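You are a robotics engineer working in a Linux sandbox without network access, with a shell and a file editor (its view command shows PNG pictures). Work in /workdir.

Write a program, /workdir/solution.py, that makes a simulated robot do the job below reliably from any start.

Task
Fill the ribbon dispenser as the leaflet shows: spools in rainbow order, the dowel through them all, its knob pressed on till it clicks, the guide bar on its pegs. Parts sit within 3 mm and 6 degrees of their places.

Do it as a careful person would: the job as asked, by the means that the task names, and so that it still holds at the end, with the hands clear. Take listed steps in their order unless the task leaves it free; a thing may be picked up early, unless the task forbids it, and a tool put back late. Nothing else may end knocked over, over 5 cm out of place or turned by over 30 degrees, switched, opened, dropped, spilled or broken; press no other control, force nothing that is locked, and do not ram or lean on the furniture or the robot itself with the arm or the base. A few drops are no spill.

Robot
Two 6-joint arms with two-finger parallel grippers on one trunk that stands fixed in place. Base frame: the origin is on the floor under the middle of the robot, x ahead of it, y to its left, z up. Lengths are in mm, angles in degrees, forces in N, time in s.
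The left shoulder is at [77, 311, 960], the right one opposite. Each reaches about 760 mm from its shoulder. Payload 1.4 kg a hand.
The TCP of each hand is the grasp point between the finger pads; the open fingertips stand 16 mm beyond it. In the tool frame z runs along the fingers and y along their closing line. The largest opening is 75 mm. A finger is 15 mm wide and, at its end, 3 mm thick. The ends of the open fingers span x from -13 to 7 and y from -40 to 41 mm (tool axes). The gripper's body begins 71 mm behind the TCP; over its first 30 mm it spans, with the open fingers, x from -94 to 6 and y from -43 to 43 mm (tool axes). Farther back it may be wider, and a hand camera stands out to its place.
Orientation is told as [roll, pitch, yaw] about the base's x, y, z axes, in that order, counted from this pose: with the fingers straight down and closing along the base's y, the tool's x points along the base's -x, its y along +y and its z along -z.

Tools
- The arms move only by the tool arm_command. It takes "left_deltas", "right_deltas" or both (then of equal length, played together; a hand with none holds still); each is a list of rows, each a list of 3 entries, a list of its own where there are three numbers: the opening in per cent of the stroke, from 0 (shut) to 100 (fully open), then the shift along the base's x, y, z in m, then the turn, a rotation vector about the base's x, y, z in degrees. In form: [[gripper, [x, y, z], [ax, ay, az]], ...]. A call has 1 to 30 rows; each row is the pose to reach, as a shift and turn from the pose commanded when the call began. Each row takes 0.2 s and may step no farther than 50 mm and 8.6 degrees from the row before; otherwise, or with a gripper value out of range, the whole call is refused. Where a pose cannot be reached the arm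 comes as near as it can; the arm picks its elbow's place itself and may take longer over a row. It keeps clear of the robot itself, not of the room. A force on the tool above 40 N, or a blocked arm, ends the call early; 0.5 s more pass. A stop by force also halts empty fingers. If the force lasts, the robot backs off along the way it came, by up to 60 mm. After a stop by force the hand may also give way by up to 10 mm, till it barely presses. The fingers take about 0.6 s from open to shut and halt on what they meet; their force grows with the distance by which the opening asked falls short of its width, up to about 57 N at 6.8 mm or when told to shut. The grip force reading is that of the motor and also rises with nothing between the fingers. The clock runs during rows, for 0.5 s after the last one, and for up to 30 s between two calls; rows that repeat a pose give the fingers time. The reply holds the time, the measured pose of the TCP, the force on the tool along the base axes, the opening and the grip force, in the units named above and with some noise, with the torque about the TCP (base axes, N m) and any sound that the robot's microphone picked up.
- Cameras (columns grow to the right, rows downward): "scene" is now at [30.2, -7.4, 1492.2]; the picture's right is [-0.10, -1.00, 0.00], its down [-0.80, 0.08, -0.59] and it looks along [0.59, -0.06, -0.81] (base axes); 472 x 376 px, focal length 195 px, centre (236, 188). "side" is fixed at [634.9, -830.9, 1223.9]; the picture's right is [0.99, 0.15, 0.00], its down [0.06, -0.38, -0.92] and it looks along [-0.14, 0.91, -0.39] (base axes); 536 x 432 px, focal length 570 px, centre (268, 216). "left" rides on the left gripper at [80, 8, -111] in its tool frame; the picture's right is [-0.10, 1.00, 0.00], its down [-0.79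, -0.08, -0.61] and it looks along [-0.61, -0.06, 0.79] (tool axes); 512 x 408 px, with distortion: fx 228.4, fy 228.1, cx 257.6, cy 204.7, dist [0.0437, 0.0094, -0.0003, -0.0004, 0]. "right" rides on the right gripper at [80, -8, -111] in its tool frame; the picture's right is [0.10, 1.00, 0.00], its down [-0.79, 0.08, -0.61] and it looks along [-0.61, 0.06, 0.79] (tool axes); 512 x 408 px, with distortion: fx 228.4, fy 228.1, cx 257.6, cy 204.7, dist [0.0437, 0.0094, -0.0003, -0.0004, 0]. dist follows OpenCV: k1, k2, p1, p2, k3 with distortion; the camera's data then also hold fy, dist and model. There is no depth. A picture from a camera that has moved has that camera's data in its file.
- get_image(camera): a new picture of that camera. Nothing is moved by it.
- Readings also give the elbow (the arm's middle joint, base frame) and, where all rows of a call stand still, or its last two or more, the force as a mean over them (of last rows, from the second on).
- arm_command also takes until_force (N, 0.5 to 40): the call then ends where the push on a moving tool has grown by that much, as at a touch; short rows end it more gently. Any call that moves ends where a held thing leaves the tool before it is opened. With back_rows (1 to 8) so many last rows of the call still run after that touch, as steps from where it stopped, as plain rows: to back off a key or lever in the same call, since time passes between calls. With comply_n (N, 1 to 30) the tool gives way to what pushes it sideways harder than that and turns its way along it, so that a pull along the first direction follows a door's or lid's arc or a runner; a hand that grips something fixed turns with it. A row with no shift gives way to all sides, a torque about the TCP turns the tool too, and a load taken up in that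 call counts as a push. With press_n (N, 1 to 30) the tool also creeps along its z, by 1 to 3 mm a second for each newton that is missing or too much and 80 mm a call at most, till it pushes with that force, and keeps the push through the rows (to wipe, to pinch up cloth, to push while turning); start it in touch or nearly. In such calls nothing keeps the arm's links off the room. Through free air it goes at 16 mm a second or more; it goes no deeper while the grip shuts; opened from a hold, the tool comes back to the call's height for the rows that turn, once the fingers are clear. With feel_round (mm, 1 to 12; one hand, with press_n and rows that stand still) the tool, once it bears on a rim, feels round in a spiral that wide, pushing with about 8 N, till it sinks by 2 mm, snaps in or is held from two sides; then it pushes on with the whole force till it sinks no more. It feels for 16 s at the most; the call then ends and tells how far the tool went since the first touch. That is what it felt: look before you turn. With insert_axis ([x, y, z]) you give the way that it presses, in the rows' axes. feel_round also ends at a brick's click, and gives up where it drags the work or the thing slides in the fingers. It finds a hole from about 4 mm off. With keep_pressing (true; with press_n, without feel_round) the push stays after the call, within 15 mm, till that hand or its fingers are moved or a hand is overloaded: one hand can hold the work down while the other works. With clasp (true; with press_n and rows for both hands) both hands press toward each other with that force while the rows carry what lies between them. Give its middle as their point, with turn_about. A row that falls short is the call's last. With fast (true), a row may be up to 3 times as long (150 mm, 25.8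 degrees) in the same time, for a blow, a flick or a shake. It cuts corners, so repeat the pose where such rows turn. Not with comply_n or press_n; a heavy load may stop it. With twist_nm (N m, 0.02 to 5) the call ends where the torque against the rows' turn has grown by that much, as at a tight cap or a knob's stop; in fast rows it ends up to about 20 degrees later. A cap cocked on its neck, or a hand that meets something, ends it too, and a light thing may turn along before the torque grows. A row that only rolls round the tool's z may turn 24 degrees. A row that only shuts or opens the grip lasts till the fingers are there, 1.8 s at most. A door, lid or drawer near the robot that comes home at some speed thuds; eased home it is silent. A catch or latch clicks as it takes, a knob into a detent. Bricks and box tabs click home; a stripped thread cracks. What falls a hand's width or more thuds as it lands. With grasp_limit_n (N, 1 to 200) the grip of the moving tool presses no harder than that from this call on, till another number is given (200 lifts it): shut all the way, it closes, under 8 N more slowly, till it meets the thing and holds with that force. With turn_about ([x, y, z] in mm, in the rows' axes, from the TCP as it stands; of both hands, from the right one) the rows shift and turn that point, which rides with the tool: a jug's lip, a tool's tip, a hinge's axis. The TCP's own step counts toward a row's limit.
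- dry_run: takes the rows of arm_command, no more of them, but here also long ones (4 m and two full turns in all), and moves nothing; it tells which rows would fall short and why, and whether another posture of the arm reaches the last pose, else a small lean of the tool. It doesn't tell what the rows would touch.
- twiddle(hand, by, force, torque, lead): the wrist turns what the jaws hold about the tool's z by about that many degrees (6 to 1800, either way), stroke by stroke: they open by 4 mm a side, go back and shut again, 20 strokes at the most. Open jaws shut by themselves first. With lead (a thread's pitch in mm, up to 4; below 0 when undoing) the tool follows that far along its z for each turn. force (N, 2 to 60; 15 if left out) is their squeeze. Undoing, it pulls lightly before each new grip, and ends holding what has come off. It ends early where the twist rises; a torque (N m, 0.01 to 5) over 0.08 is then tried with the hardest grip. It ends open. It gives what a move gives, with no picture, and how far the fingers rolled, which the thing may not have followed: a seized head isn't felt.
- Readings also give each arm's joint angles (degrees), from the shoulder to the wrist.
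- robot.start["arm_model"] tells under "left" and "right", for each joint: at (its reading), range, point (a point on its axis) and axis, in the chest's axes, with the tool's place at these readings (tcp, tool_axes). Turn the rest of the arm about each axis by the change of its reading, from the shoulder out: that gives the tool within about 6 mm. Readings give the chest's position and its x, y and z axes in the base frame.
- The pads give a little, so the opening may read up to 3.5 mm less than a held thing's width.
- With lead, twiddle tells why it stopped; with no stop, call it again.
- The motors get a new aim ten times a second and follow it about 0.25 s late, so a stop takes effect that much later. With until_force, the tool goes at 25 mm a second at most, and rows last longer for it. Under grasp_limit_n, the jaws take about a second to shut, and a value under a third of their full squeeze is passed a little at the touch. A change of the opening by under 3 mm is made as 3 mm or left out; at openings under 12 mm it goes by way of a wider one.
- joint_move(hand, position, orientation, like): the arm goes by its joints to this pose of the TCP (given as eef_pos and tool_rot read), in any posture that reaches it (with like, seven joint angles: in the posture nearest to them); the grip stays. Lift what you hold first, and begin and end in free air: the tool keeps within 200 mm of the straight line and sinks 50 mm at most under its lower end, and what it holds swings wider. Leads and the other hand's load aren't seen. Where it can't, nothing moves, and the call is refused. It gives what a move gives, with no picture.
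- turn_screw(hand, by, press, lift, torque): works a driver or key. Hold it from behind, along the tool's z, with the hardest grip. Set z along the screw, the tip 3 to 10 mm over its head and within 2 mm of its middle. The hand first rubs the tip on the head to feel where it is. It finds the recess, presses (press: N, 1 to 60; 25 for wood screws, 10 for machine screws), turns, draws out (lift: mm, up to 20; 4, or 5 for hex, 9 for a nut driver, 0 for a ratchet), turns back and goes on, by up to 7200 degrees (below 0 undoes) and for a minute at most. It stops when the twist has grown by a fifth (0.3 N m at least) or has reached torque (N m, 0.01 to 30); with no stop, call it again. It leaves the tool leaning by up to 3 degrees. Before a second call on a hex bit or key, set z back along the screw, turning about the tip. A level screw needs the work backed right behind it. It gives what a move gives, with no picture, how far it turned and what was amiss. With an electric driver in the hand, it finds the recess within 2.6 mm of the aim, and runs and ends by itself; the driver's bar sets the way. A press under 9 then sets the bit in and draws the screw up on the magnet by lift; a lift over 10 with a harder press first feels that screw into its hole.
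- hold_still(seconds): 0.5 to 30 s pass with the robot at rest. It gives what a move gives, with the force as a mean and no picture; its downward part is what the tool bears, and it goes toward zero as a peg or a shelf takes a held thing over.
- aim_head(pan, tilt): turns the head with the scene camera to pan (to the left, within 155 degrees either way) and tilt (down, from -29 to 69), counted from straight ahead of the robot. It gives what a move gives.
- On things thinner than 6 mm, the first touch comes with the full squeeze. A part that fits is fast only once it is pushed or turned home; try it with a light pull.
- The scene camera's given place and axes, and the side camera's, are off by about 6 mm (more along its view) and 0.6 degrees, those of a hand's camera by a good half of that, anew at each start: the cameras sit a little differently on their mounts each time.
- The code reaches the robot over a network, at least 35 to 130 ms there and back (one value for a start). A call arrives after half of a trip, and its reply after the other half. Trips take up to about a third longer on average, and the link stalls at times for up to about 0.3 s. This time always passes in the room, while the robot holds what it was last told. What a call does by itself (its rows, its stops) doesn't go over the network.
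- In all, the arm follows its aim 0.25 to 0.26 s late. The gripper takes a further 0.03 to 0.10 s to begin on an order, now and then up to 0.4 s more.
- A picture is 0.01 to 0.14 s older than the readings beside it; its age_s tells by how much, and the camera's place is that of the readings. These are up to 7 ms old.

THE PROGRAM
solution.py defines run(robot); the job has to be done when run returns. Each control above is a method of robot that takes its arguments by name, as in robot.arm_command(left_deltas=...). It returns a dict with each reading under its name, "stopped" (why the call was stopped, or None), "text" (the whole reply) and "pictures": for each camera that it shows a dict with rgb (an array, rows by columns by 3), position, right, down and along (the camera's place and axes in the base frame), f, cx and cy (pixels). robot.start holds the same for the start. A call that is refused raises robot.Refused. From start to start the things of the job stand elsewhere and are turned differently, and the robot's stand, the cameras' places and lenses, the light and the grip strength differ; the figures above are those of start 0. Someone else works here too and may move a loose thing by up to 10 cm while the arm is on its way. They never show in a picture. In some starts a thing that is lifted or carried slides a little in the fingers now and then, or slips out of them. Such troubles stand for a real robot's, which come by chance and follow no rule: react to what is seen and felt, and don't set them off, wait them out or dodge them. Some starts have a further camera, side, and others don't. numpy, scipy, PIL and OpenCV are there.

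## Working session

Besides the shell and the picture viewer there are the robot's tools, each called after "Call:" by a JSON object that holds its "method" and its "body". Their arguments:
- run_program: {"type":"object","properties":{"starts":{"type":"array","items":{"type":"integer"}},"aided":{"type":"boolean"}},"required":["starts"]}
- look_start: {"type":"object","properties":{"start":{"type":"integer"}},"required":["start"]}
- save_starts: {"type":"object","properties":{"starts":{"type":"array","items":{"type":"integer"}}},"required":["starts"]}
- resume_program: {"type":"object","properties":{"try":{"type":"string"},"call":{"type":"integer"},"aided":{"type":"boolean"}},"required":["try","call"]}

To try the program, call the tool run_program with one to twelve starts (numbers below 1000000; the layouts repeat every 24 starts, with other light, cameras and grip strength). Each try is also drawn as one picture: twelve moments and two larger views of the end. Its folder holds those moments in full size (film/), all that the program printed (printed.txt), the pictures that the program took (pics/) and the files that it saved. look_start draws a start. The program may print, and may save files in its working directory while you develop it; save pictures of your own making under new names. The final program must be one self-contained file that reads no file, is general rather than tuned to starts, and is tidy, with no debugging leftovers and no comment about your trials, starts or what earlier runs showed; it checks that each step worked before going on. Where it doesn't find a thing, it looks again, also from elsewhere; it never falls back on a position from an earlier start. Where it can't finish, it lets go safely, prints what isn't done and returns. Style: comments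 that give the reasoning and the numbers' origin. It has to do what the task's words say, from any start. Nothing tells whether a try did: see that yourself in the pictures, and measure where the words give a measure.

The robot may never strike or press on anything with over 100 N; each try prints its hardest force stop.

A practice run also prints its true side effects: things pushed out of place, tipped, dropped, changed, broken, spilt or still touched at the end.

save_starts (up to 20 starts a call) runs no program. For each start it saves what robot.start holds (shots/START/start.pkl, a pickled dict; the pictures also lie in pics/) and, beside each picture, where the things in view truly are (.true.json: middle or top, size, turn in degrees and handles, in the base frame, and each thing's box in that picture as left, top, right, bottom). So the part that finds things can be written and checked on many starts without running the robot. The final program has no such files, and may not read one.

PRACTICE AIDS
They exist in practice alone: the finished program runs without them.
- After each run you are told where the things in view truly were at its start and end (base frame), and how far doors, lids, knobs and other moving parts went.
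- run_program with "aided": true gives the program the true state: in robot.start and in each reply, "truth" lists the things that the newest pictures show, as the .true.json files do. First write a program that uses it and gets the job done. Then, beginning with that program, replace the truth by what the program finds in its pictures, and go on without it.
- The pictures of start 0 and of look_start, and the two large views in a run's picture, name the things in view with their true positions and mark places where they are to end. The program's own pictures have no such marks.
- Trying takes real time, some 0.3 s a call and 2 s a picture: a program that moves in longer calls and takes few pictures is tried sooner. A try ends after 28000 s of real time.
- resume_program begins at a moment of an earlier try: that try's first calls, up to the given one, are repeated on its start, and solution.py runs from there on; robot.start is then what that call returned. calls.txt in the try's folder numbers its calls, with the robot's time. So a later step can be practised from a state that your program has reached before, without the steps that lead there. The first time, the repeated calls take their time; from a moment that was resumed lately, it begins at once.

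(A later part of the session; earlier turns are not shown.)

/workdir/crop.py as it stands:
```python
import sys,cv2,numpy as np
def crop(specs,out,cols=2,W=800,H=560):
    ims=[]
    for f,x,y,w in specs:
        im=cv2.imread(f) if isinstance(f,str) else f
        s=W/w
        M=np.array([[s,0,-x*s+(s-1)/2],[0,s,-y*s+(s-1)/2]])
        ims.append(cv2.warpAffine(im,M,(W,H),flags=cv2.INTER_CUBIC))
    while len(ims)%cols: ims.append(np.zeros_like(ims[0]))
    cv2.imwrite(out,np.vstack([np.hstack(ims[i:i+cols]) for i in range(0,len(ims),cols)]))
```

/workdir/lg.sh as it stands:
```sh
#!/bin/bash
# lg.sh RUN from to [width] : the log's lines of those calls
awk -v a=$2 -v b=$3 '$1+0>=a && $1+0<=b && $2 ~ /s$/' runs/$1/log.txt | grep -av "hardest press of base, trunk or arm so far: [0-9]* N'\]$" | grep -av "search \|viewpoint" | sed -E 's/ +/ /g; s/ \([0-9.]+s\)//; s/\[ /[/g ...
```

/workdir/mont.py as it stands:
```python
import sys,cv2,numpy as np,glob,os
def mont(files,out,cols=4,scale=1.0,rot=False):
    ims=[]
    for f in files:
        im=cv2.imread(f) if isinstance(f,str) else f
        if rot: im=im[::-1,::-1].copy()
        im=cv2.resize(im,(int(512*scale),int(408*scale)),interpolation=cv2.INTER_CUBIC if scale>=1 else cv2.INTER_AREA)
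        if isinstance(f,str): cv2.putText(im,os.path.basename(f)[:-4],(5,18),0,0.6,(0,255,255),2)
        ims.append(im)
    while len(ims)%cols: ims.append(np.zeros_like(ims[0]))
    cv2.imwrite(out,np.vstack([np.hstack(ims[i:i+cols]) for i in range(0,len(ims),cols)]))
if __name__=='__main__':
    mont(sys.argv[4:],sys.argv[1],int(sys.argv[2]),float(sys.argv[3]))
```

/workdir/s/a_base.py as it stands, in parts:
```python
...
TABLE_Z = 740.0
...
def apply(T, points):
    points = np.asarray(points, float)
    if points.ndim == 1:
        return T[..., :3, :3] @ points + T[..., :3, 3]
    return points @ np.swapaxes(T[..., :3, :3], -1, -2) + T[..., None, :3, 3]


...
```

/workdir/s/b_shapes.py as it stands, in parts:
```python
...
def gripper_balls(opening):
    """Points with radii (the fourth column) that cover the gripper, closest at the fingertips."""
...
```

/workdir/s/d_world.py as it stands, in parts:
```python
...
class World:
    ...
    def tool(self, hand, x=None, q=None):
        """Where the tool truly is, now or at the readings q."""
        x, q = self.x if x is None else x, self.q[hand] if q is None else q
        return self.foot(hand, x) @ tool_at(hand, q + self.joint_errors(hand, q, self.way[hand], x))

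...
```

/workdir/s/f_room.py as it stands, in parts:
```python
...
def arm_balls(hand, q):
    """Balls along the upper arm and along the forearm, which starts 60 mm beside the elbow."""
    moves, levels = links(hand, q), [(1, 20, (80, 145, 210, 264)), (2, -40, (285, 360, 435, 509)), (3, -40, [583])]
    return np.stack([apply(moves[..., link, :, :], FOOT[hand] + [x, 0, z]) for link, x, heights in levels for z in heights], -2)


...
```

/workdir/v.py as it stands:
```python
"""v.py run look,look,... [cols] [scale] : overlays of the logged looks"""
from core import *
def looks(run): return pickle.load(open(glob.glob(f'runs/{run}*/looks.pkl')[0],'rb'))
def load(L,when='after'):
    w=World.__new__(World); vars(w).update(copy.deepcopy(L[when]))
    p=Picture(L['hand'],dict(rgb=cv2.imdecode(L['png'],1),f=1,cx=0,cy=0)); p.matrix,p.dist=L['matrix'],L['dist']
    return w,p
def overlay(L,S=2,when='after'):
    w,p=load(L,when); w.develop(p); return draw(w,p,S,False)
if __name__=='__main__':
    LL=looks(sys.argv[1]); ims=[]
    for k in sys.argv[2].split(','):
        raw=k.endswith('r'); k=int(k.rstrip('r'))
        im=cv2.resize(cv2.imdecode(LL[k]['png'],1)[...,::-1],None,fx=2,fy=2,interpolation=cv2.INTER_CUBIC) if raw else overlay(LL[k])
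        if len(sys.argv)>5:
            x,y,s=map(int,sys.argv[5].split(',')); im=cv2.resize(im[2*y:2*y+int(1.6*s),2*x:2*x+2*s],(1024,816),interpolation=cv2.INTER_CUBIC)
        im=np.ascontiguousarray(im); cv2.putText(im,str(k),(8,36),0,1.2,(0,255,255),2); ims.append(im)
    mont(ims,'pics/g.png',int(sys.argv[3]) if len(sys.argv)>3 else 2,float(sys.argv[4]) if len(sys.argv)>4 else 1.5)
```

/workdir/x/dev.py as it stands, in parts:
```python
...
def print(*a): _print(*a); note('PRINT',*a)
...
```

View /workdir/pics/g.png

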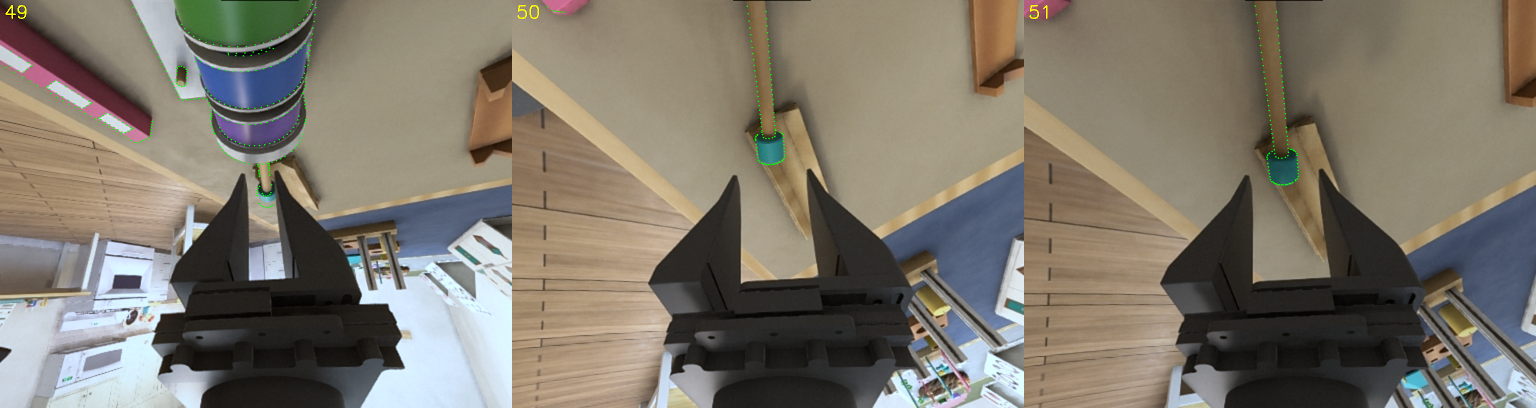

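```bash
cd /workdir; n=$(grep -a "PRINT dowel \[" runs/020_start64/log.txt | awk '{print $1}'); ./lg.sh 020_start64 $n $((n+125)) 200 | grep -v "slide\|approach\|park" | head -95
```

```text
220 500s look#73 l ('dowel',) cra 0.95/114, bar 1.00/43, dow 0.87/23
220 500s CHECKPOINT dowel
220 500s PRINT dowel [0.9 0. ] at 500s
220 500s swing
220 500s fetch bar
223 533s close_on left bar 16
225 536s look#74 l ('bar',) cra 0.92/97, bar 0.76/241, dow 0.89/19
227 540s look#75 l ('bar',) cra 0.90/93, bar 0.75/216, dow 0.65/17
229 544s set_grip l 0 -> 15.2
230 546s set_down left
231 546s look#76 l ('bar',) cra 0.95/92, bar 0.98/125, dow 0.71/21
233 554s look#77 l ('bar',) cra 0.57/89 !16, bar 0.99/119
235 559s let_go left 23.2
236 560s set_grip l 23.2 -> 23.2
238 562s look#78 l ('bar',) cra 0.66/92, bar 0.88/194
238 562s take_head [(array([[0.98, 0.19, 0. , -87.9 ],
238 562s close_on left dowel 22
240 566s look#79 l ('dowel',) cra 0.97/115, bar 0.98/133, dow 0.91/23
242 569s look#80 l ('dowel',) cra 0.93/114, bar 0.98/132, dow 0.79/24
244 573s set_grip l 0 -> 20.8
245 573s look#81 l ('cradle',) cra 0.93/110, bar 0.99/135
248 579s look#82 l ('cradle',) cra 0.83/113, 
248 579s let_go left 30.8
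249 581s set_grip l 30.8 -> 30.8
251 583s look#83 l ('dowel',) cra 0.96/114, dow 0.92/24
251 583s inspect cradle
253 586s look#84 l ('cradle',) cra 0.96/89, 
253 586s fetch knob ['left']
253 586s inspect knob
255 590s look#85 l ('knob',) cra 0.94/114, kno 1.00/19
255 590s knob fits [1.0, 0.6, 0.38, 0.48, 0.38, 0.44, 0.48, 0.42, 0.4, 0.29, 0.24, 0.25, 0.38, 0.38, 0.38, 0.33, 0.44, 0.36, 0.28, 0.41]
255 590s examine_knob knob table at [217. 544. 750.] x [-0. 0. -1.] z [1. 0. -0.] TRUE [211.0, 550.0, 750.0] 97.0 [22.0, 22.0, 20.0]
255 590s close_on left knob 22
257 600s look#86 l ('knob',) bar 0.56/18 MISS knob m:cradle1
257 600s PRINT knob: the knob was not seen where it was expected
257 600s inspect cradle
260 607s look#87 l ('cradle',) cra 0.90/162, dow 0.79/19 m:knob1
260 607s inspect knob
262 612s look#88 l ('knob',) cra 0.88/17, bar 1.00/52, kno 1.00/14
262 612s fetch knob ['left']
262 612s inspect knob
264 619s look#89 l ('knob',) cra 0.95/60, dow 0.76/21, kno 1.00/14
264 619s knob fits [1.0, 0.61, 0.52, 0.49, 0.3, 0.19, 0.39, 0.41, 0.56, 0.43, 0.22, 0.4, 0.42, 0.39, 0.41, 0.36, 0.53, 0.5, 0.28, 0.26]
264 619s examine_knob knob table at [231. 482. 750.] x [-0. -0. -1.] z [1. -0. -0.] TRUE [227.0, 488.0, 750.0] 154.0 [22.0, 22.0, 20.0]
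264 619s close_on left knob 22
266 628s look#90 l ('knob',) cra 0.84/112, dow 0.64/14, kno 1.00/15
268 632s look#91 l ('knob',) cra 0.85/72, kno 1.00/17
271 636s let_go left 44
272 637s set_grip l 44 -> 43.8
273 639s PRINT knob: the left hand was held up 7 mm short
274 643s fetch knob ['left']
274 643s inspect knob
276 648s look#92 l ('knob',) cra 0.92/222, dow 0.60/15, kno 0.96/24 m:bar1
276 648s knob fits [0.96, 0.6, 0.52, 0.38, 0.44, 0.55, 0.52, 0.41, 0.4, 0.33, 0.4, 0.47, 0.54, 0.35, 0.4, 0.45, 0.35, 0.48, 0.4, 0.46]
276 648s examine_knob knob table at [232. 482. 750.] x [-0. 0. -1.] z [1. 0. -0.] TRUE [227.0, 488.0, 750.0] 154.0 [22.0, 22.0, 20.0]
276 648s close_on left knob 22
278 659s look#93 l ('knob',) cra 0.87/118, kno 1.00/15 m:bar1
280 663s look#94 l ('knob',) cra 0.80/81, kno 1.00/15 m:bar1
282 668s shake l dq [0.23 -0.26 -0.3 0.36 -0.08 -0.16] [2.2 0.1 2.1]
283 671s shake l dq [0.28 -0.22 -0.7 0.86 -0.21 0.01] [3.2 -0.1 3.4]
284 674s shake l dq [0.38 -0.6 -0.23 0.26 -0.28 -0.14] [3.7 -0.3 3. ]
285 675s set_grip l 0 -> 20.5
286 678s seat_for knob held [-5.1 0. 12.2] axis [-0.67 0. 0.74] seat [-102. 11. 37.]
289 687s look#95 l ('cradle',) cra 0.53/73 !15, kno 0.85/13 m:bar2
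291 690s look#96 l ('knob',) cra 0.52/60, kno 0.79/14 m:bar2
293 697s look#97 r ('cradle', 'knob') cra 0.93/134, dow 0.71/17, kno 0.94/18 m:bar2
293 697s watch knob out -23.2 org [-0.8 0.2] tip [-0.9 0.1] sd [0.34 0.27 0.4 ] cradle [320.3 340. ] TRUE [-22.7 -0.4 -0.2]
293 697s take_head ['right'] [] 20.0
293 697s close_on right dowel 22
295 703s look#98 r ('dowel',) cra 0.93/76, dow 0.88/32 m:bar2
297 708s look#99 r ('dowel',) cra 0.92/84, dow 0.81/31 m:bar2
299 714s shake r dq [0.07 -0.31 -0.03 -0.23 -0.19 -0.05] [-0.4 1.4 4.4]
300 717s shake r dq [0.02 -0.08 -0.76 0.18 -0.27 -0.05] [0.9 2.1 5.8]
301 720s shake r dq [-0.07 -0.55 0.02 -0.17 -0.33 0.05] [1. 0.9 6.9]
302 723s shake r dq [-0.11 -0.59 -0.06 -0.3 -0.27 -0. ] [2. 1.1 8. ]
303 726s shake r dq [-0.16 -0.43 -0.24 -0.57 -0.21 0.04] [3.2 1.4 8.2]
304 727s set_grip r 0 -> 20.8
305 727s look#100 r ('cradle',) cra 0.94/81, dow 0.86/14 m:bar2
306 727s look#101 l ('knob',) cra 0.58/55 MISS knob m:bar2
308 731s look#102 l ('knob', 'cradle') cra 0.52/62 MISS knob m:bar2
309 739s hook l knob at [-4.8 1. -0.3] TRUE [-3.6 2. -0.2]
311 744s look#103 l ('knob', 'cradle') cra 0.52/60 MISS knob m:bar2
312 744s look#104 r ('cradle',) cra 0.94/78, m:bar2
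312 744s knob_out 3.7 knob at [-3.3 -0.7 -0.3] TRUE [-2.1 -0.8 -0.2]
312 744s squeeze left 20.0
313 750s REPLY ['heard: snap']
313 750s let_go left 32
314 751s set_grip l 32 -> 31.5
316 754s look#105 r ('cradle',) cra 0.99/74, m:bar2
316 754s let_go right 30.8
317 756s set_grip r 30.8 -> 30.8
319 758s look#106 r ('dowel',) cra 0.94/83, dow 0.91/33 m:bar2
319 758s CHECKPOINT knob
319 758s PRINT knob [0. 0.] at 758s
319 758s swing
```

```bash
cd /workdir; export OMP_NUM_THREADS=1; cat > /tmp/q.py <<'E'
from core import *
from v import looks,load
def lowest(w,h,op=None):
    b=gripper_balls(w.opening[h]); c=apply(w.tool(h),b[:,:3]); z=c[:,2]-b[:,3]-TABLE_Z; far=b[:,2]<-60
    i=np.flatnonzero(far)[z[far].argmin()]
    a=arm_balls(h,w.q[h])
    return 'tips %.0f body %.0f %s at %s arm z %s'%(z[~far].min(),z[i],b[i].round(),c[i].round(),(a[6:,2]-TABLE_Z).round())
LL=looks('020_start64')
for k in list(range(77,95))+[99,100]:
    w,p=load(LL[k]); t=LL[k]['truth']['bar']; h=LL[k]['hand']
    print(k,LL[k]['n'],t['centre'],t['yaw'],h[0],'tool z',w.tool(h)[:3,2].round(2),lowest(w,h) if k in(90,91,94,99,100) else '')
print(w.q)
LL=looks('019_start35')
for k in (73,80,81): w,p=load(LL[k]); h=LL[k]['hand']; print(k,h[0],'tool z',w.tool(h)[:3,2].round(2),'x',w.tool(h)[:3,0].round(2),lowest(w,h))
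E
python3 - < /tmp/q.py; grep -a "REPLY" runs/020_start64/log.txt | grep -av "so far: [0-9]* N'\]$" | cut -c1-200 | head; grep -a "hardest" runs/020_start64/log.txt | tail -1 | cut -c1-200;  n=$(grep -a "fetch knob" runs/020_start1/log.txt | head -1| awk '{print $1}'); ./lg.sh 020_start1 $n $((n+32)) 200 | grep -v "approach\|park" | head -40
```

```text
77 233 [452.0, 483.0, 791.0] -14.0 l tool z [-0.09  0.01 -1.  ] 
78 238 [450.0, 487.0, 750.0] -14.0 l tool z [-0.08  0.02 -1.  ] 
79 240 [450.0, 487.0, 750.0] -14.0 l tool z [-0. -0. -1.] 
80 242 [450.0, 487.0, 750.0] -14.0 l tool z [-0.   -0.01 -1.  ] 
81 245 [450.0, 487.0, 750.0] -14.0 l tool z [-0.01  0.   -1.  ] 
82 248 [450.0, 487.0, 750.0] -14.0 l tool z [ 0.02  0.01 -1.  ] 
83 251 [450.0, 487.0, 750.0] -14.0 l tool z [ 0.02  0.01 -1.  ] 
84 253 [450.0, 487.0, 750.0] -14.0 l tool z [-0.18 -0.02 -0.98] 
85 255 [450.0, 487.0, 750.0] -14.0 l tool z [-0.28 -0.19 -0.94] 
86 257 [450.0, 487.0, 750.0] -14.0 l tool z [ 0.71 -0.19 -0.68] 
87 260 [450.0, 487.0, 750.0] -14.0 l tool z [-0.16 -0.1  -0.98] 
88 262 [450.0, 487.0, 750.0] -14.0 l tool z [-0.35 -0.19 -0.92] 
89 264 [450.0, 487.0, 750.0] -14.0 l tool z [-0.25 -0.27 -0.93] 
90 266 [450.0, 487.0, 750.0] -14.0 l tool z [-0.67 -0.09 -0.73] tips 42 body 43 [-93.  42. -72.   5.] at [381. 543. 788.] arm z [262. 209. 154.]
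91 268 [450.0, 487.0, 750.0] -14.0 l tool z [-0.67 -0.09 -0.73] tips 21 body 22 [-93. -42. -72.   5.] at [373. 460. 767.] arm z [247. 188. 133.]
92 276 [457.0, 493.0, 748.0] -19.0 l tool z [-0.1   0.04 -0.99] 
93 278 [457.0, 493.0, 748.0] -19.0 l tool z [-0.67 -0.09 -0.74] 
94 280 [457.0, 493.0, 748.0] -19.0 l tool z [-0.67 -0.09 -0.74] tips 23 body 25 [-93.  42. -72.   5.] at [363. 540. 770.] arm z [250. 192. 136.]
99 297 [457.0, 493.0, 748.0] -19.0 r tool z [-0.03  0.84 -0.54] tips 24 body 15 [-93. -42. -72.   5.] at [460. 138. 760.] arm z [231. 181. 135.]
100 305 [457.0, 493.0, 748.0] -19.0 r tool z [-0.03  0.84 -0.54] tips 22 body 5 [-93. -42. -72.   5.] at [460. 160. 750.] arm z [216. 168. 124.]
{'left': array([ -59.37,   38.05,  114.67,   65.25,   49.9 , -109.03]), 'right': array([49.04, 76.95, 53.01, -3.15, 53.74, 96.88])}
73 l tool z [ 0.7  0.1 -0.7] x [-0.7  -0.09 -0.71] tips 17 body 26 [  86.    0. -122.   28.] at [440. 482. 794.] arm z [290. 233. 180.]
80 r tool z [ 0.57  0.63 -0.53] x [-0.44  0.78  0.45] tips 24 body 15 [-93. -42. -72.   5.] at [472. -73. 760.] arm z [237. 166. 128.]
81 r tool z [ 0.56  0.63 -0.53] x [-0.44  0.77  0.45] tips 22 body 5 [-93. -42. -72.   5.] at [486. -58. 750.] arm z [225. 155. 118.]
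313   750s   REPLY ['heard: snap']
320   766s   REPLY ['right hand out of reach, approached as far as the arm can: row 21 (row 21: joint 4 at its end (1 is at the shoulder); short by 4.0 mm and 0.0 degrees)']
 47 182s look#19 r ('dowel',) dow 0.97/103 m:orange1
 47 182s fetch knob
 47 182s inspect knob
 50 189s look#20 l ('knob',) cra 0.86/36, kno 1.00/18 m:orange1
 50 189s knob fits [1.0, 0.6, 0.33, 0.23, 0.23, 0.38, 0.29, 0.32, 0.28, 0.29, 0.16, 0.21, 0.25, 0.27, 0.31, 0.29, 0.35, 0.35, 0.22, 0.21]
 50 189s examine_knob knob table at [602. 476. 750.] x [0. 0. -1.] z [1. -0. 0.] TRUE [597.0, 491.0, 750.0] -51.0 [22.0, 22.0, 20.0]
 52 200s close_on left knob 22
 54 202s look#21 l ('knob',) MISS knob
 54 202s PRINT knob: the knob was not seen where it was expected
 54 202s fetch knob
 54 202s inspect knob
 56 206s look#22 l ('knob',) kno 0.61/18
 56 206s inspect knob
 58 210s look#23 l ('knob',) kno 1.00/21
 58 210s knob fits [1.0, 0.6, 0.47, 0.38, 0.46, 0.5, 0.33, 0.35, 0.35, 0.46, 0.4, 0.48, 0.44, 0.41, 0.47, 0.4, 0.39, 0.39, 0.48, 0.41]
 58 210s examine_knob knob table at [523. 421. 750.] x [0. 0. -1.] z [1. -0. 0.] TRUE [520.0, 434.0, 750.0] -31.0 [22.0, 22.0, 20.0]
 58 210s close_on left knob 22
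 61 222s look#24 l ('knob',) kno 1.00/16
 62 224s slide l err [-0.5 -0.1 -0.2] 0.2° F [0.1 0.6 0.2]
 63 224s look#25 l ('knob',) kno 1.00/15
 64 227s slide l err [-1. 0.5 -0. ] 0.2° F [-0.6 -0.3 0.7]
 65 228s set_grip l 0 -> 20.8
 66 230s set_down left
 67 230s look#26 l ('knob',) kno 1.00/18
 69 247s look#27 l ('knob',) cra 0.92/215, kno 0.94/18
 70 250s slide l err [1.1 -0.6 0.9] 0.1° F [-0.4 0.4 -0.8]
 71 252s slide l err [-0.4 -0.8 -0.7] 0.1° F [0.8 0.7 -0.7]
 71 252s let_go left 28.8
 72 252s set_grip l 28.8 -> 28.9
 74 255s look#28 l ('knob',) cra 0.86/214, kno 1.00/16
 74 255s fetch knob
 74 255s inspect knob
 76 258s look#29 l ('knob',) cra 0.98/57, kno 1.00/17
 76 258s knob fits [1.0, 0.6, 0.39, 0.37, 0.42, 0.47, 0.31, 0.34, 0.35, 0.4, 0.35, 0.35, 0.38, 0.25, 0.39, 0.3, 0.34, 0.43, 0.26, 0.25]
 76 258s examine_knob knob table at [579. 297. 750.] x [-0. -0. -1.] z [1. -0. -0.] TRUE [579.0, 312.0, 750.0] 21.0 [22.0, 22.0, 20.0]
 76 258s close_on left knob 22
 78 266s look#30 l ('knob',) cra 0.87/183 !20, kno 1.00/16
 79 269s slide l err [-0.5 0.3 0.6] 0.2° F [-0.4 0.3 0.7]
```

```bash
cd /workdir && ls s x && wc -l s/*.py && cat s/b_shapes.py
```

```text
s:
a_base.py
b_shapes.py
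c_picture.py
d_world.py
e_rig.py
f_room.py
g_grasps.py
h_hands.py
i_job.py
z_run.py

x:
all1.py
all2.py
all3.py
collect.py
dev.py
dowel.py
drop.py
hook.py
log.py
push.py
spools.py
   186 s/a_base.py
   244 s/b_shapes.py
   128 s/c_picture.py
   484 s/d_world.py
   124 s/e_rig.py
   169 s/f_room.py
   191 s/g_grasps.py
   409 s/h_hands.py
   493 s/i_job.py
    13 s/z_run.py
  2441 total
# --------------------------------------------------------------------------------------- shapes
# A paint is known by its chroma (see chroma()), which shade and highlights change little.

RAINBOW = ['red', 'orange', 'yellow', 'green', 'blue', 'purple']
PAINTS = {'table': (0.1, 0.03), 'white': (0.035, 0), 'hole': (0.04, 0), 'black': (0.04, 0), 'wood': (0.2, 0.025),
          'teak': (0.26, -0.03), 'beech': (0.185, 0.035), 'teal': (-0.23, 0.245), 'pink': (0.19, -0.275),
          'red': (0.38, -0.32), 'orange': (0.41, -0.1), 'yellow': (0.37, 0.175), 'green': (0.07, 0.38),
          'blue': (-0.28, -0.1), 'purple': (-0.08, -0.245)}
PAINT = {name: i for i, name in enumerate(PAINTS)}
CHROMA = np.array(list(PAINTS.values()))


class Solid:
    """A convex body: what lies behind some planes and, if it has a round, within a cylinder."""

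    def __init__(self, paint, planes, corners, round_=None):
        self.paint, self.planes, self.round = PAINT[paint], planes, round_
        self.middle = corners.mean(0)
        self.size = norm(corners - self.middle).max()

    def depth(self, eye, rays):
        """How far each ray goes before it enters; infinite where it misses."""
        slope = rays @ self.planes[:, :3].T
        at = -(self.planes[:, :3] @ eye + self.planes[:, 3]) / np.where(slope == 0, 1e-12, slope)
        enter, leave = np.where(slope < 0, at, -np.inf).max(1), np.where(slope >= 0, at, np.inf).min(1)
        if self.round:
            across, centre, radius = self.round
            start, way = (eye - centre) * across, rays * across
            square = (way ** 2).sum(1) + 1e-12
            nearest = -(way @ start) / square
            half = np.sqrt(np.maximum(nearest ** 2 - (start @ start - radius ** 2) / square, 0))
            enter, leave = np.maximum(enter, nearest - half), np.minimum(leave, nearest + half)
        return np.where((enter < leave) & (enter > 0), enter, np.inf)

    def distance(self, points):
        """Negative inside; beyond a corner it tells less than the true distance, which is the safe side."""
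        distance = (points @ self.planes[:, :3].T + self.planes[:, 3]).max(-1)
        if self.round:
            across, centre, radius = self.round
            distance = np.maximum(distance, norm((points - centre) * across) - radius)
        return distance


class Shape:
    """Solids, and points every 3 mm on the edges that a picture may show."""

    def __init__(self):
        self.solids = []
        self.edges = np.zeros((0, 4, 3))  # point, direction, the normals of the two faces
        self.spines = np.zeros((0, 7))  # point on a cylinder's axis, the axis, the radius
        self.corners = np.zeros((0, 3))

    def skin(self):
        """Points on the surface, one in each cube of 7 mm."""
        sides = [self.spines[:, :3] + self.spines[:, 6:] * np.cross(self.spines[:, 3:6], way) for way in (Y, -Y, Z, -Z)]
        points = np.vstack([self.edges[:, 0], *sides])
        points = points[self.distance(points) > -0.1]
        return points[np.unique(points // 7, axis=0, return_index=True)[1]]

    def hull(self, paint, corners):
        corners = np.array(corners, float)
        hull = ConvexHull(corners)
        self.solids.append(Solid(paint, np.unique(hull.equations.round(6), axis=0), corners))
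        self.corners = np.vstack([self.corners, corners])
        for i, k in np.ndindex(hull.neighbors.shape):
            j = hull.neighbors[i, k]
            one, two = hull.equations[[i, j], :3]
            if i < j and one @ two < 0.99:
                a, b = corners[np.delete(hull.simplices[i], k)]
                self.add_edges([(a + (b - a) * t, unit(b - a), one, two) for t in self.spaced(norm(b - a))])
        return self

    def box(self, paint, x, y, z):
        return self.hull(paint, list(itertools.product(x, y, z)))

    def cylinder(self, paint, radius, ends, centre=(0, 0, 0), axis=X):
        centre, across = np.array(centre, float), np.roll(axis, 1)
        outward = turns(axis, 360 * self.spaced(max(2 * np.pi * radius, 36)))[:, :3, :3] @ across
        low, high = sorted(ends)
        rims = np.vstack([centre + radius * outward + end * axis for end in (low, high)])
        planes = np.array([[*axis, -high - centre @ axis], [*-axis, low + centre @ axis]])
        self.solids.append(Solid(paint, planes, rims, (1 - axis, centre, radius)))
        self.corners = np.vstack([self.corners, rims[::2]])
        for end, face in ((low, -axis), (high, axis)):
            self.add_edges([(centre + radius * out + end * axis, np.cross(axis, out), out, face) for out in outward])
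        if high - low > 3:
            spine = [[*centre + (low + (high - low) * t) * axis, *axis, radius] for t in self.spaced(high - low)]
            self.spines = np.vstack([self.spines, spine])
        return self

    def trough(self, paint, half_length, inner, outer, middle, floor):
        """Two rails along x whose slopes run from the inner (y, z) up to the outer one."""
        for side in (-1, 1):
            profile = [inner, outer, (inner[0], floor), (outer[0], floor)]
            self.hull(paint, [(x, middle + side * y, z) for x in (-half_length, half_length) for y, z in profile])
        return self

    def add_edges(self, edges):
        self.edges = np.concatenate([self.edges, edges])

    @staticmethod
    def spaced(length):
        count = max(1, round(length / 3))
        return (np.arange(count) + 0.5) / count

    def outline(self, eye):
        """Points and directions on the edges that face an eye, and on the cylinders' silhouettes."""
        facing = (self.edges[:, 2:] * unit(eye - self.edges[:, :1])).sum(-1).max(1) > 0.03
        centre, axis, radius = np.split(self.spines, [3, 6], axis=1)
        sight = eye - centre
        sight -= axis * (sight * axis).sum(1, keepdims=True)
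        cos = np.minimum(radius / (norm(sight)[:, None] + 1e-9), 1)
        near, aside = centre + radius * cos * unit(sight), radius * np.sqrt(1 - cos ** 2) * np.cross(axis, unit(sight))
        return (np.vstack([self.edges[facing, 0], near + aside, near - aside]),
                np.vstack([self.edges[facing, 1], axis, axis]))

    def distance(self, points, within=40.0):
        """Each point's distance from the shape, or `within` where it is more than that."""
        result = np.zeros(points.shape[:-1]) + within
        low, high = self.corners.min(0), self.corners.max(0)
        near = (np.abs(points - (low + high) / 2) - (high - low) / 2).max(-1) < within
        if near.any():
            points = points[near]
            result[near] = np.min([result[near]] + [solid.distance(points) for solid in self.solids], 0)
        return result


def cast(eye, rays, scene):
    """The depth, paint and owner's name of what each ray meets; scene maps names to (shape, pose)."""
    depth = (TABLE_Z - eye[2]) / np.minimum(rays[:, 2], -1e-3)
    paint, owner = np.zeros(len(rays), int), np.full(len(rays), 'table', object)
    mean = unit(rays.mean(0))
    spread = angle(rays, mean).max()
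    for name, (shape, T) in scene.items():
        start, ways = apply(inv(T), eye), rays @ T[:3, :3]
        for solid in shape.solids:
            sight = solid.middle - start
            far = norm(sight)
            if far > solid.size and angle(sight, mean @ T[:3, :3]) > spread + np.degrees(np.arcsin(solid.size / far)):
                continue
            near = np.flatnonzero(far ** 2 - (ways @ sight) ** 2 < solid.size ** 2)
            reached = solid.depth(start, ways[near])
            first = reached < depth[near]
            depth[near[first]], paint[near[first]], owner[near[first]] = reached[first], solid.paint, name
    return depth, paint, owner


# The kit's sizes were measured in close pictures from many sides. The cradle's frame lies on the
# table under its middle; x runs along the dowel to the viewer's right, y away from the pegs.
# Spools, dowel and knob have their axes along x; the dowel's origin is the middle of its head,
# and the knob's hole opens toward +x.
BORE = np.array([0, 11, 37.2])  # the line through the holes of the cradle's two end plates
PLATE = (82, 92)  # inner and outer face of an end plate
DOWEL_TIP = -206.0


def cradle_shape():
    shape = Shape().box('white', (-92, 92), (-45, 45), (0, 8)).trough('wood', 82, (9.9, 9.8), (22.8, 20), 11, 8)
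    for side in (-1, 1):
        faces = side * np.array(PLATE)
        shape.box('white', faces, (-19, 41), (8, BORE[2])).cylinder('white', 30, faces, BORE)
        shape.cylinder('hole', 5.5, faces + side * np.array([-0.05, 0.05]), BORE)
        shape.cylinder('wood', 3, (8, 17.7), (70 * side, -35, 0), Z)
    for x in range(-56, 57, 28):
        ridge = [(-2, 8), (2, 8), (2, 26.2), (0, 28.6), (-2, 26.2)]
        shape.hull('wood', [(x + dx, y, z) for y in (-9, 31) for dx, z in ridge])
    return shape


def spool_shape(colour):
    shape = Shape().cylinder(colour, 26, (-9.55, 9.55))
    for side in (-1, 1):
        shape.cylinder('white', 27, (side * 9.55, side * 11.1))
        for layer, (paint, radius) in enumerate([(colour, 20.65), ('white', 12.1), (colour, 7.1)], 1):
            shape.cylinder(paint, radius, (side * 11.1, side * (11.1 + 0.02 * layer)))
    return shape


def head_shape():
    """The knob and the dowel's head: 22 across, 20 long, with broken edges."""
    return Shape().cylinder('teal', 11, (-9, 9)).cylinder('teal', 10, (-9.9, 9.9))


def bar_shape():
    shape = Shape().box('pink', (-92, 92), (-8, 8), (-10, 10))
    for x in range(-70, 71, 28):
        shape.box('white', (x - 9.1, x + 9.1), (-5.1, 5.1), (9.98, 10.05))
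    return shape


def rest_shape():
    """The dowel's rest, in the frame of the dowel that lies on it."""
    shape = Shape().box('teak', (-166, -36), (-16, 16), (-19, -14))
    for x, side in itertools.product((-161, -41), (-1, 1)):
        profile = [(0, -14), (16, -14), (16, 2.6), (8, 2.6), (0, -5.4)]
        shape.hull('teak', [(x + dx, side * y, z) for dx in (-5, 5) for y, z in profile])
    return shape


SHAPES = {'cradle': cradle_shape(), **{colour: spool_shape(colour) for colour in RAINBOW}, 'bar': bar_shape(),
          'dowel': head_shape().cylinder('beech', 5, (-194, -9.9)).cylinder('beech', 4, (DOWEL_TIP, -194)),
          'knob': head_shape()}
# What a part first lies in, in that part's frame: a spool's share of its holder, the dowel's rest.
HOLDER = Shape().box('wood', (-26, 26), (-26, 26), (-34, -31)).trough('wood', 26, (6.8, -31), (22.4, -16), 0, -32)
BEDS = {**{colour: HOLDER for colour in RAINBOW}, 'dowel': rest_shape()}
PLATFORM = Shape().box('black', (-90, 162), (-440, 440), (797, 860))  # the slab that carries the arms

# Where the leaflet puts each part, in the cradle's frame. A spool lies 0.8 mm below the plates' holes.
HOMES = {**{colour: shift(BORE + [28 * i - 70, 0, -0.8]) for i, colour in enumerate(RAINBOW)},
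         'dowel': shift(BORE + 102 * X), 'knob': shift(BORE - 102 * X), 'bar': shift([0, -35, 18])}

# A finger is a wedge. At each z of the tool: its back edge, its front edge (x) and its thickness.
FINGER = np.array([[16, -7, 2, 2.0], [9, -13, 6.5, 3], [0, -19.5, 6.5, 4.5], [-20, -32, 6.5, 9], [-46, -52, 6.5, 21],
                   [-68, -92, 6.5, 21]])
# Its outline as the hand's own camera sees it: x, y beyond the inner face, z.
FINGER_OUTLINE = np.array([[-44.2, 0, -40], [-31.6, 0, -20], [-19.3, 0, 0], [-10.3, 0, 10], [-7, 0.3, 15.6], [2, 1.2, 18.3],
                           [6.5, 1.7, 10], [6.5, 3.2, 0], [6.5, 7.7, -20], [6.5, 19.7, -46]])
STROKE = 75.0


@functools.lru_cache(maxsize=100)
def gripper_shape(opening):
    shape = Shape().box('black', (-94, 8), (-45, 45), (-101, -68)).cylinder('black', 32, (-200, -101), (-44, 0, 0), Z)
    for side, levels in itertools.product((-1, 1), zip(FINGER, FINGER[1:])):
        shape.hull('black', [(x, side * (opening / 2 + y), z) for z, back, front, thick in levels
                             for x in (back, front) for y in (0, thick)])
    return shape.box('black', (-20, 98), (-22, 22), (-150, -112))


@functools.lru_cache(maxsize=100)
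def gripper_balls(opening):
    """Points with radii (the fourth column) that cover the gripper, closest at the fingertips."""
    balls = []
    for z in (16, 12, 8, 3, -3, -10, -20, -32, -46, -66):
        back, front, thick = (np.interp(-z, -FINGER[:, 0], FINGER[:, i]) for i in (1, 2, 3))
        for x in np.linspace(back, front, 3 if z > 5 else 4):
            balls += [(x, side * (opening / 2 + y), z, 0) for side in (-1, 1) for y in (0, thick)]
    balls += [(x, y, -80, 16) for x in (-80, -56, -32, -8) for y in (-30, 0, 30)]
    balls += itertools.product((-93, 5), (-42, 42), (-72, -100), [5])  # the body's corners, with room for a degree or two
    balls += [(-44, 0, z, 40) for z in (-115, -166)] + [(x, 0, -135, 10) for x in (10, 35, 60)]
    return np.array(balls + [(86, 0, -122, 28)])
```

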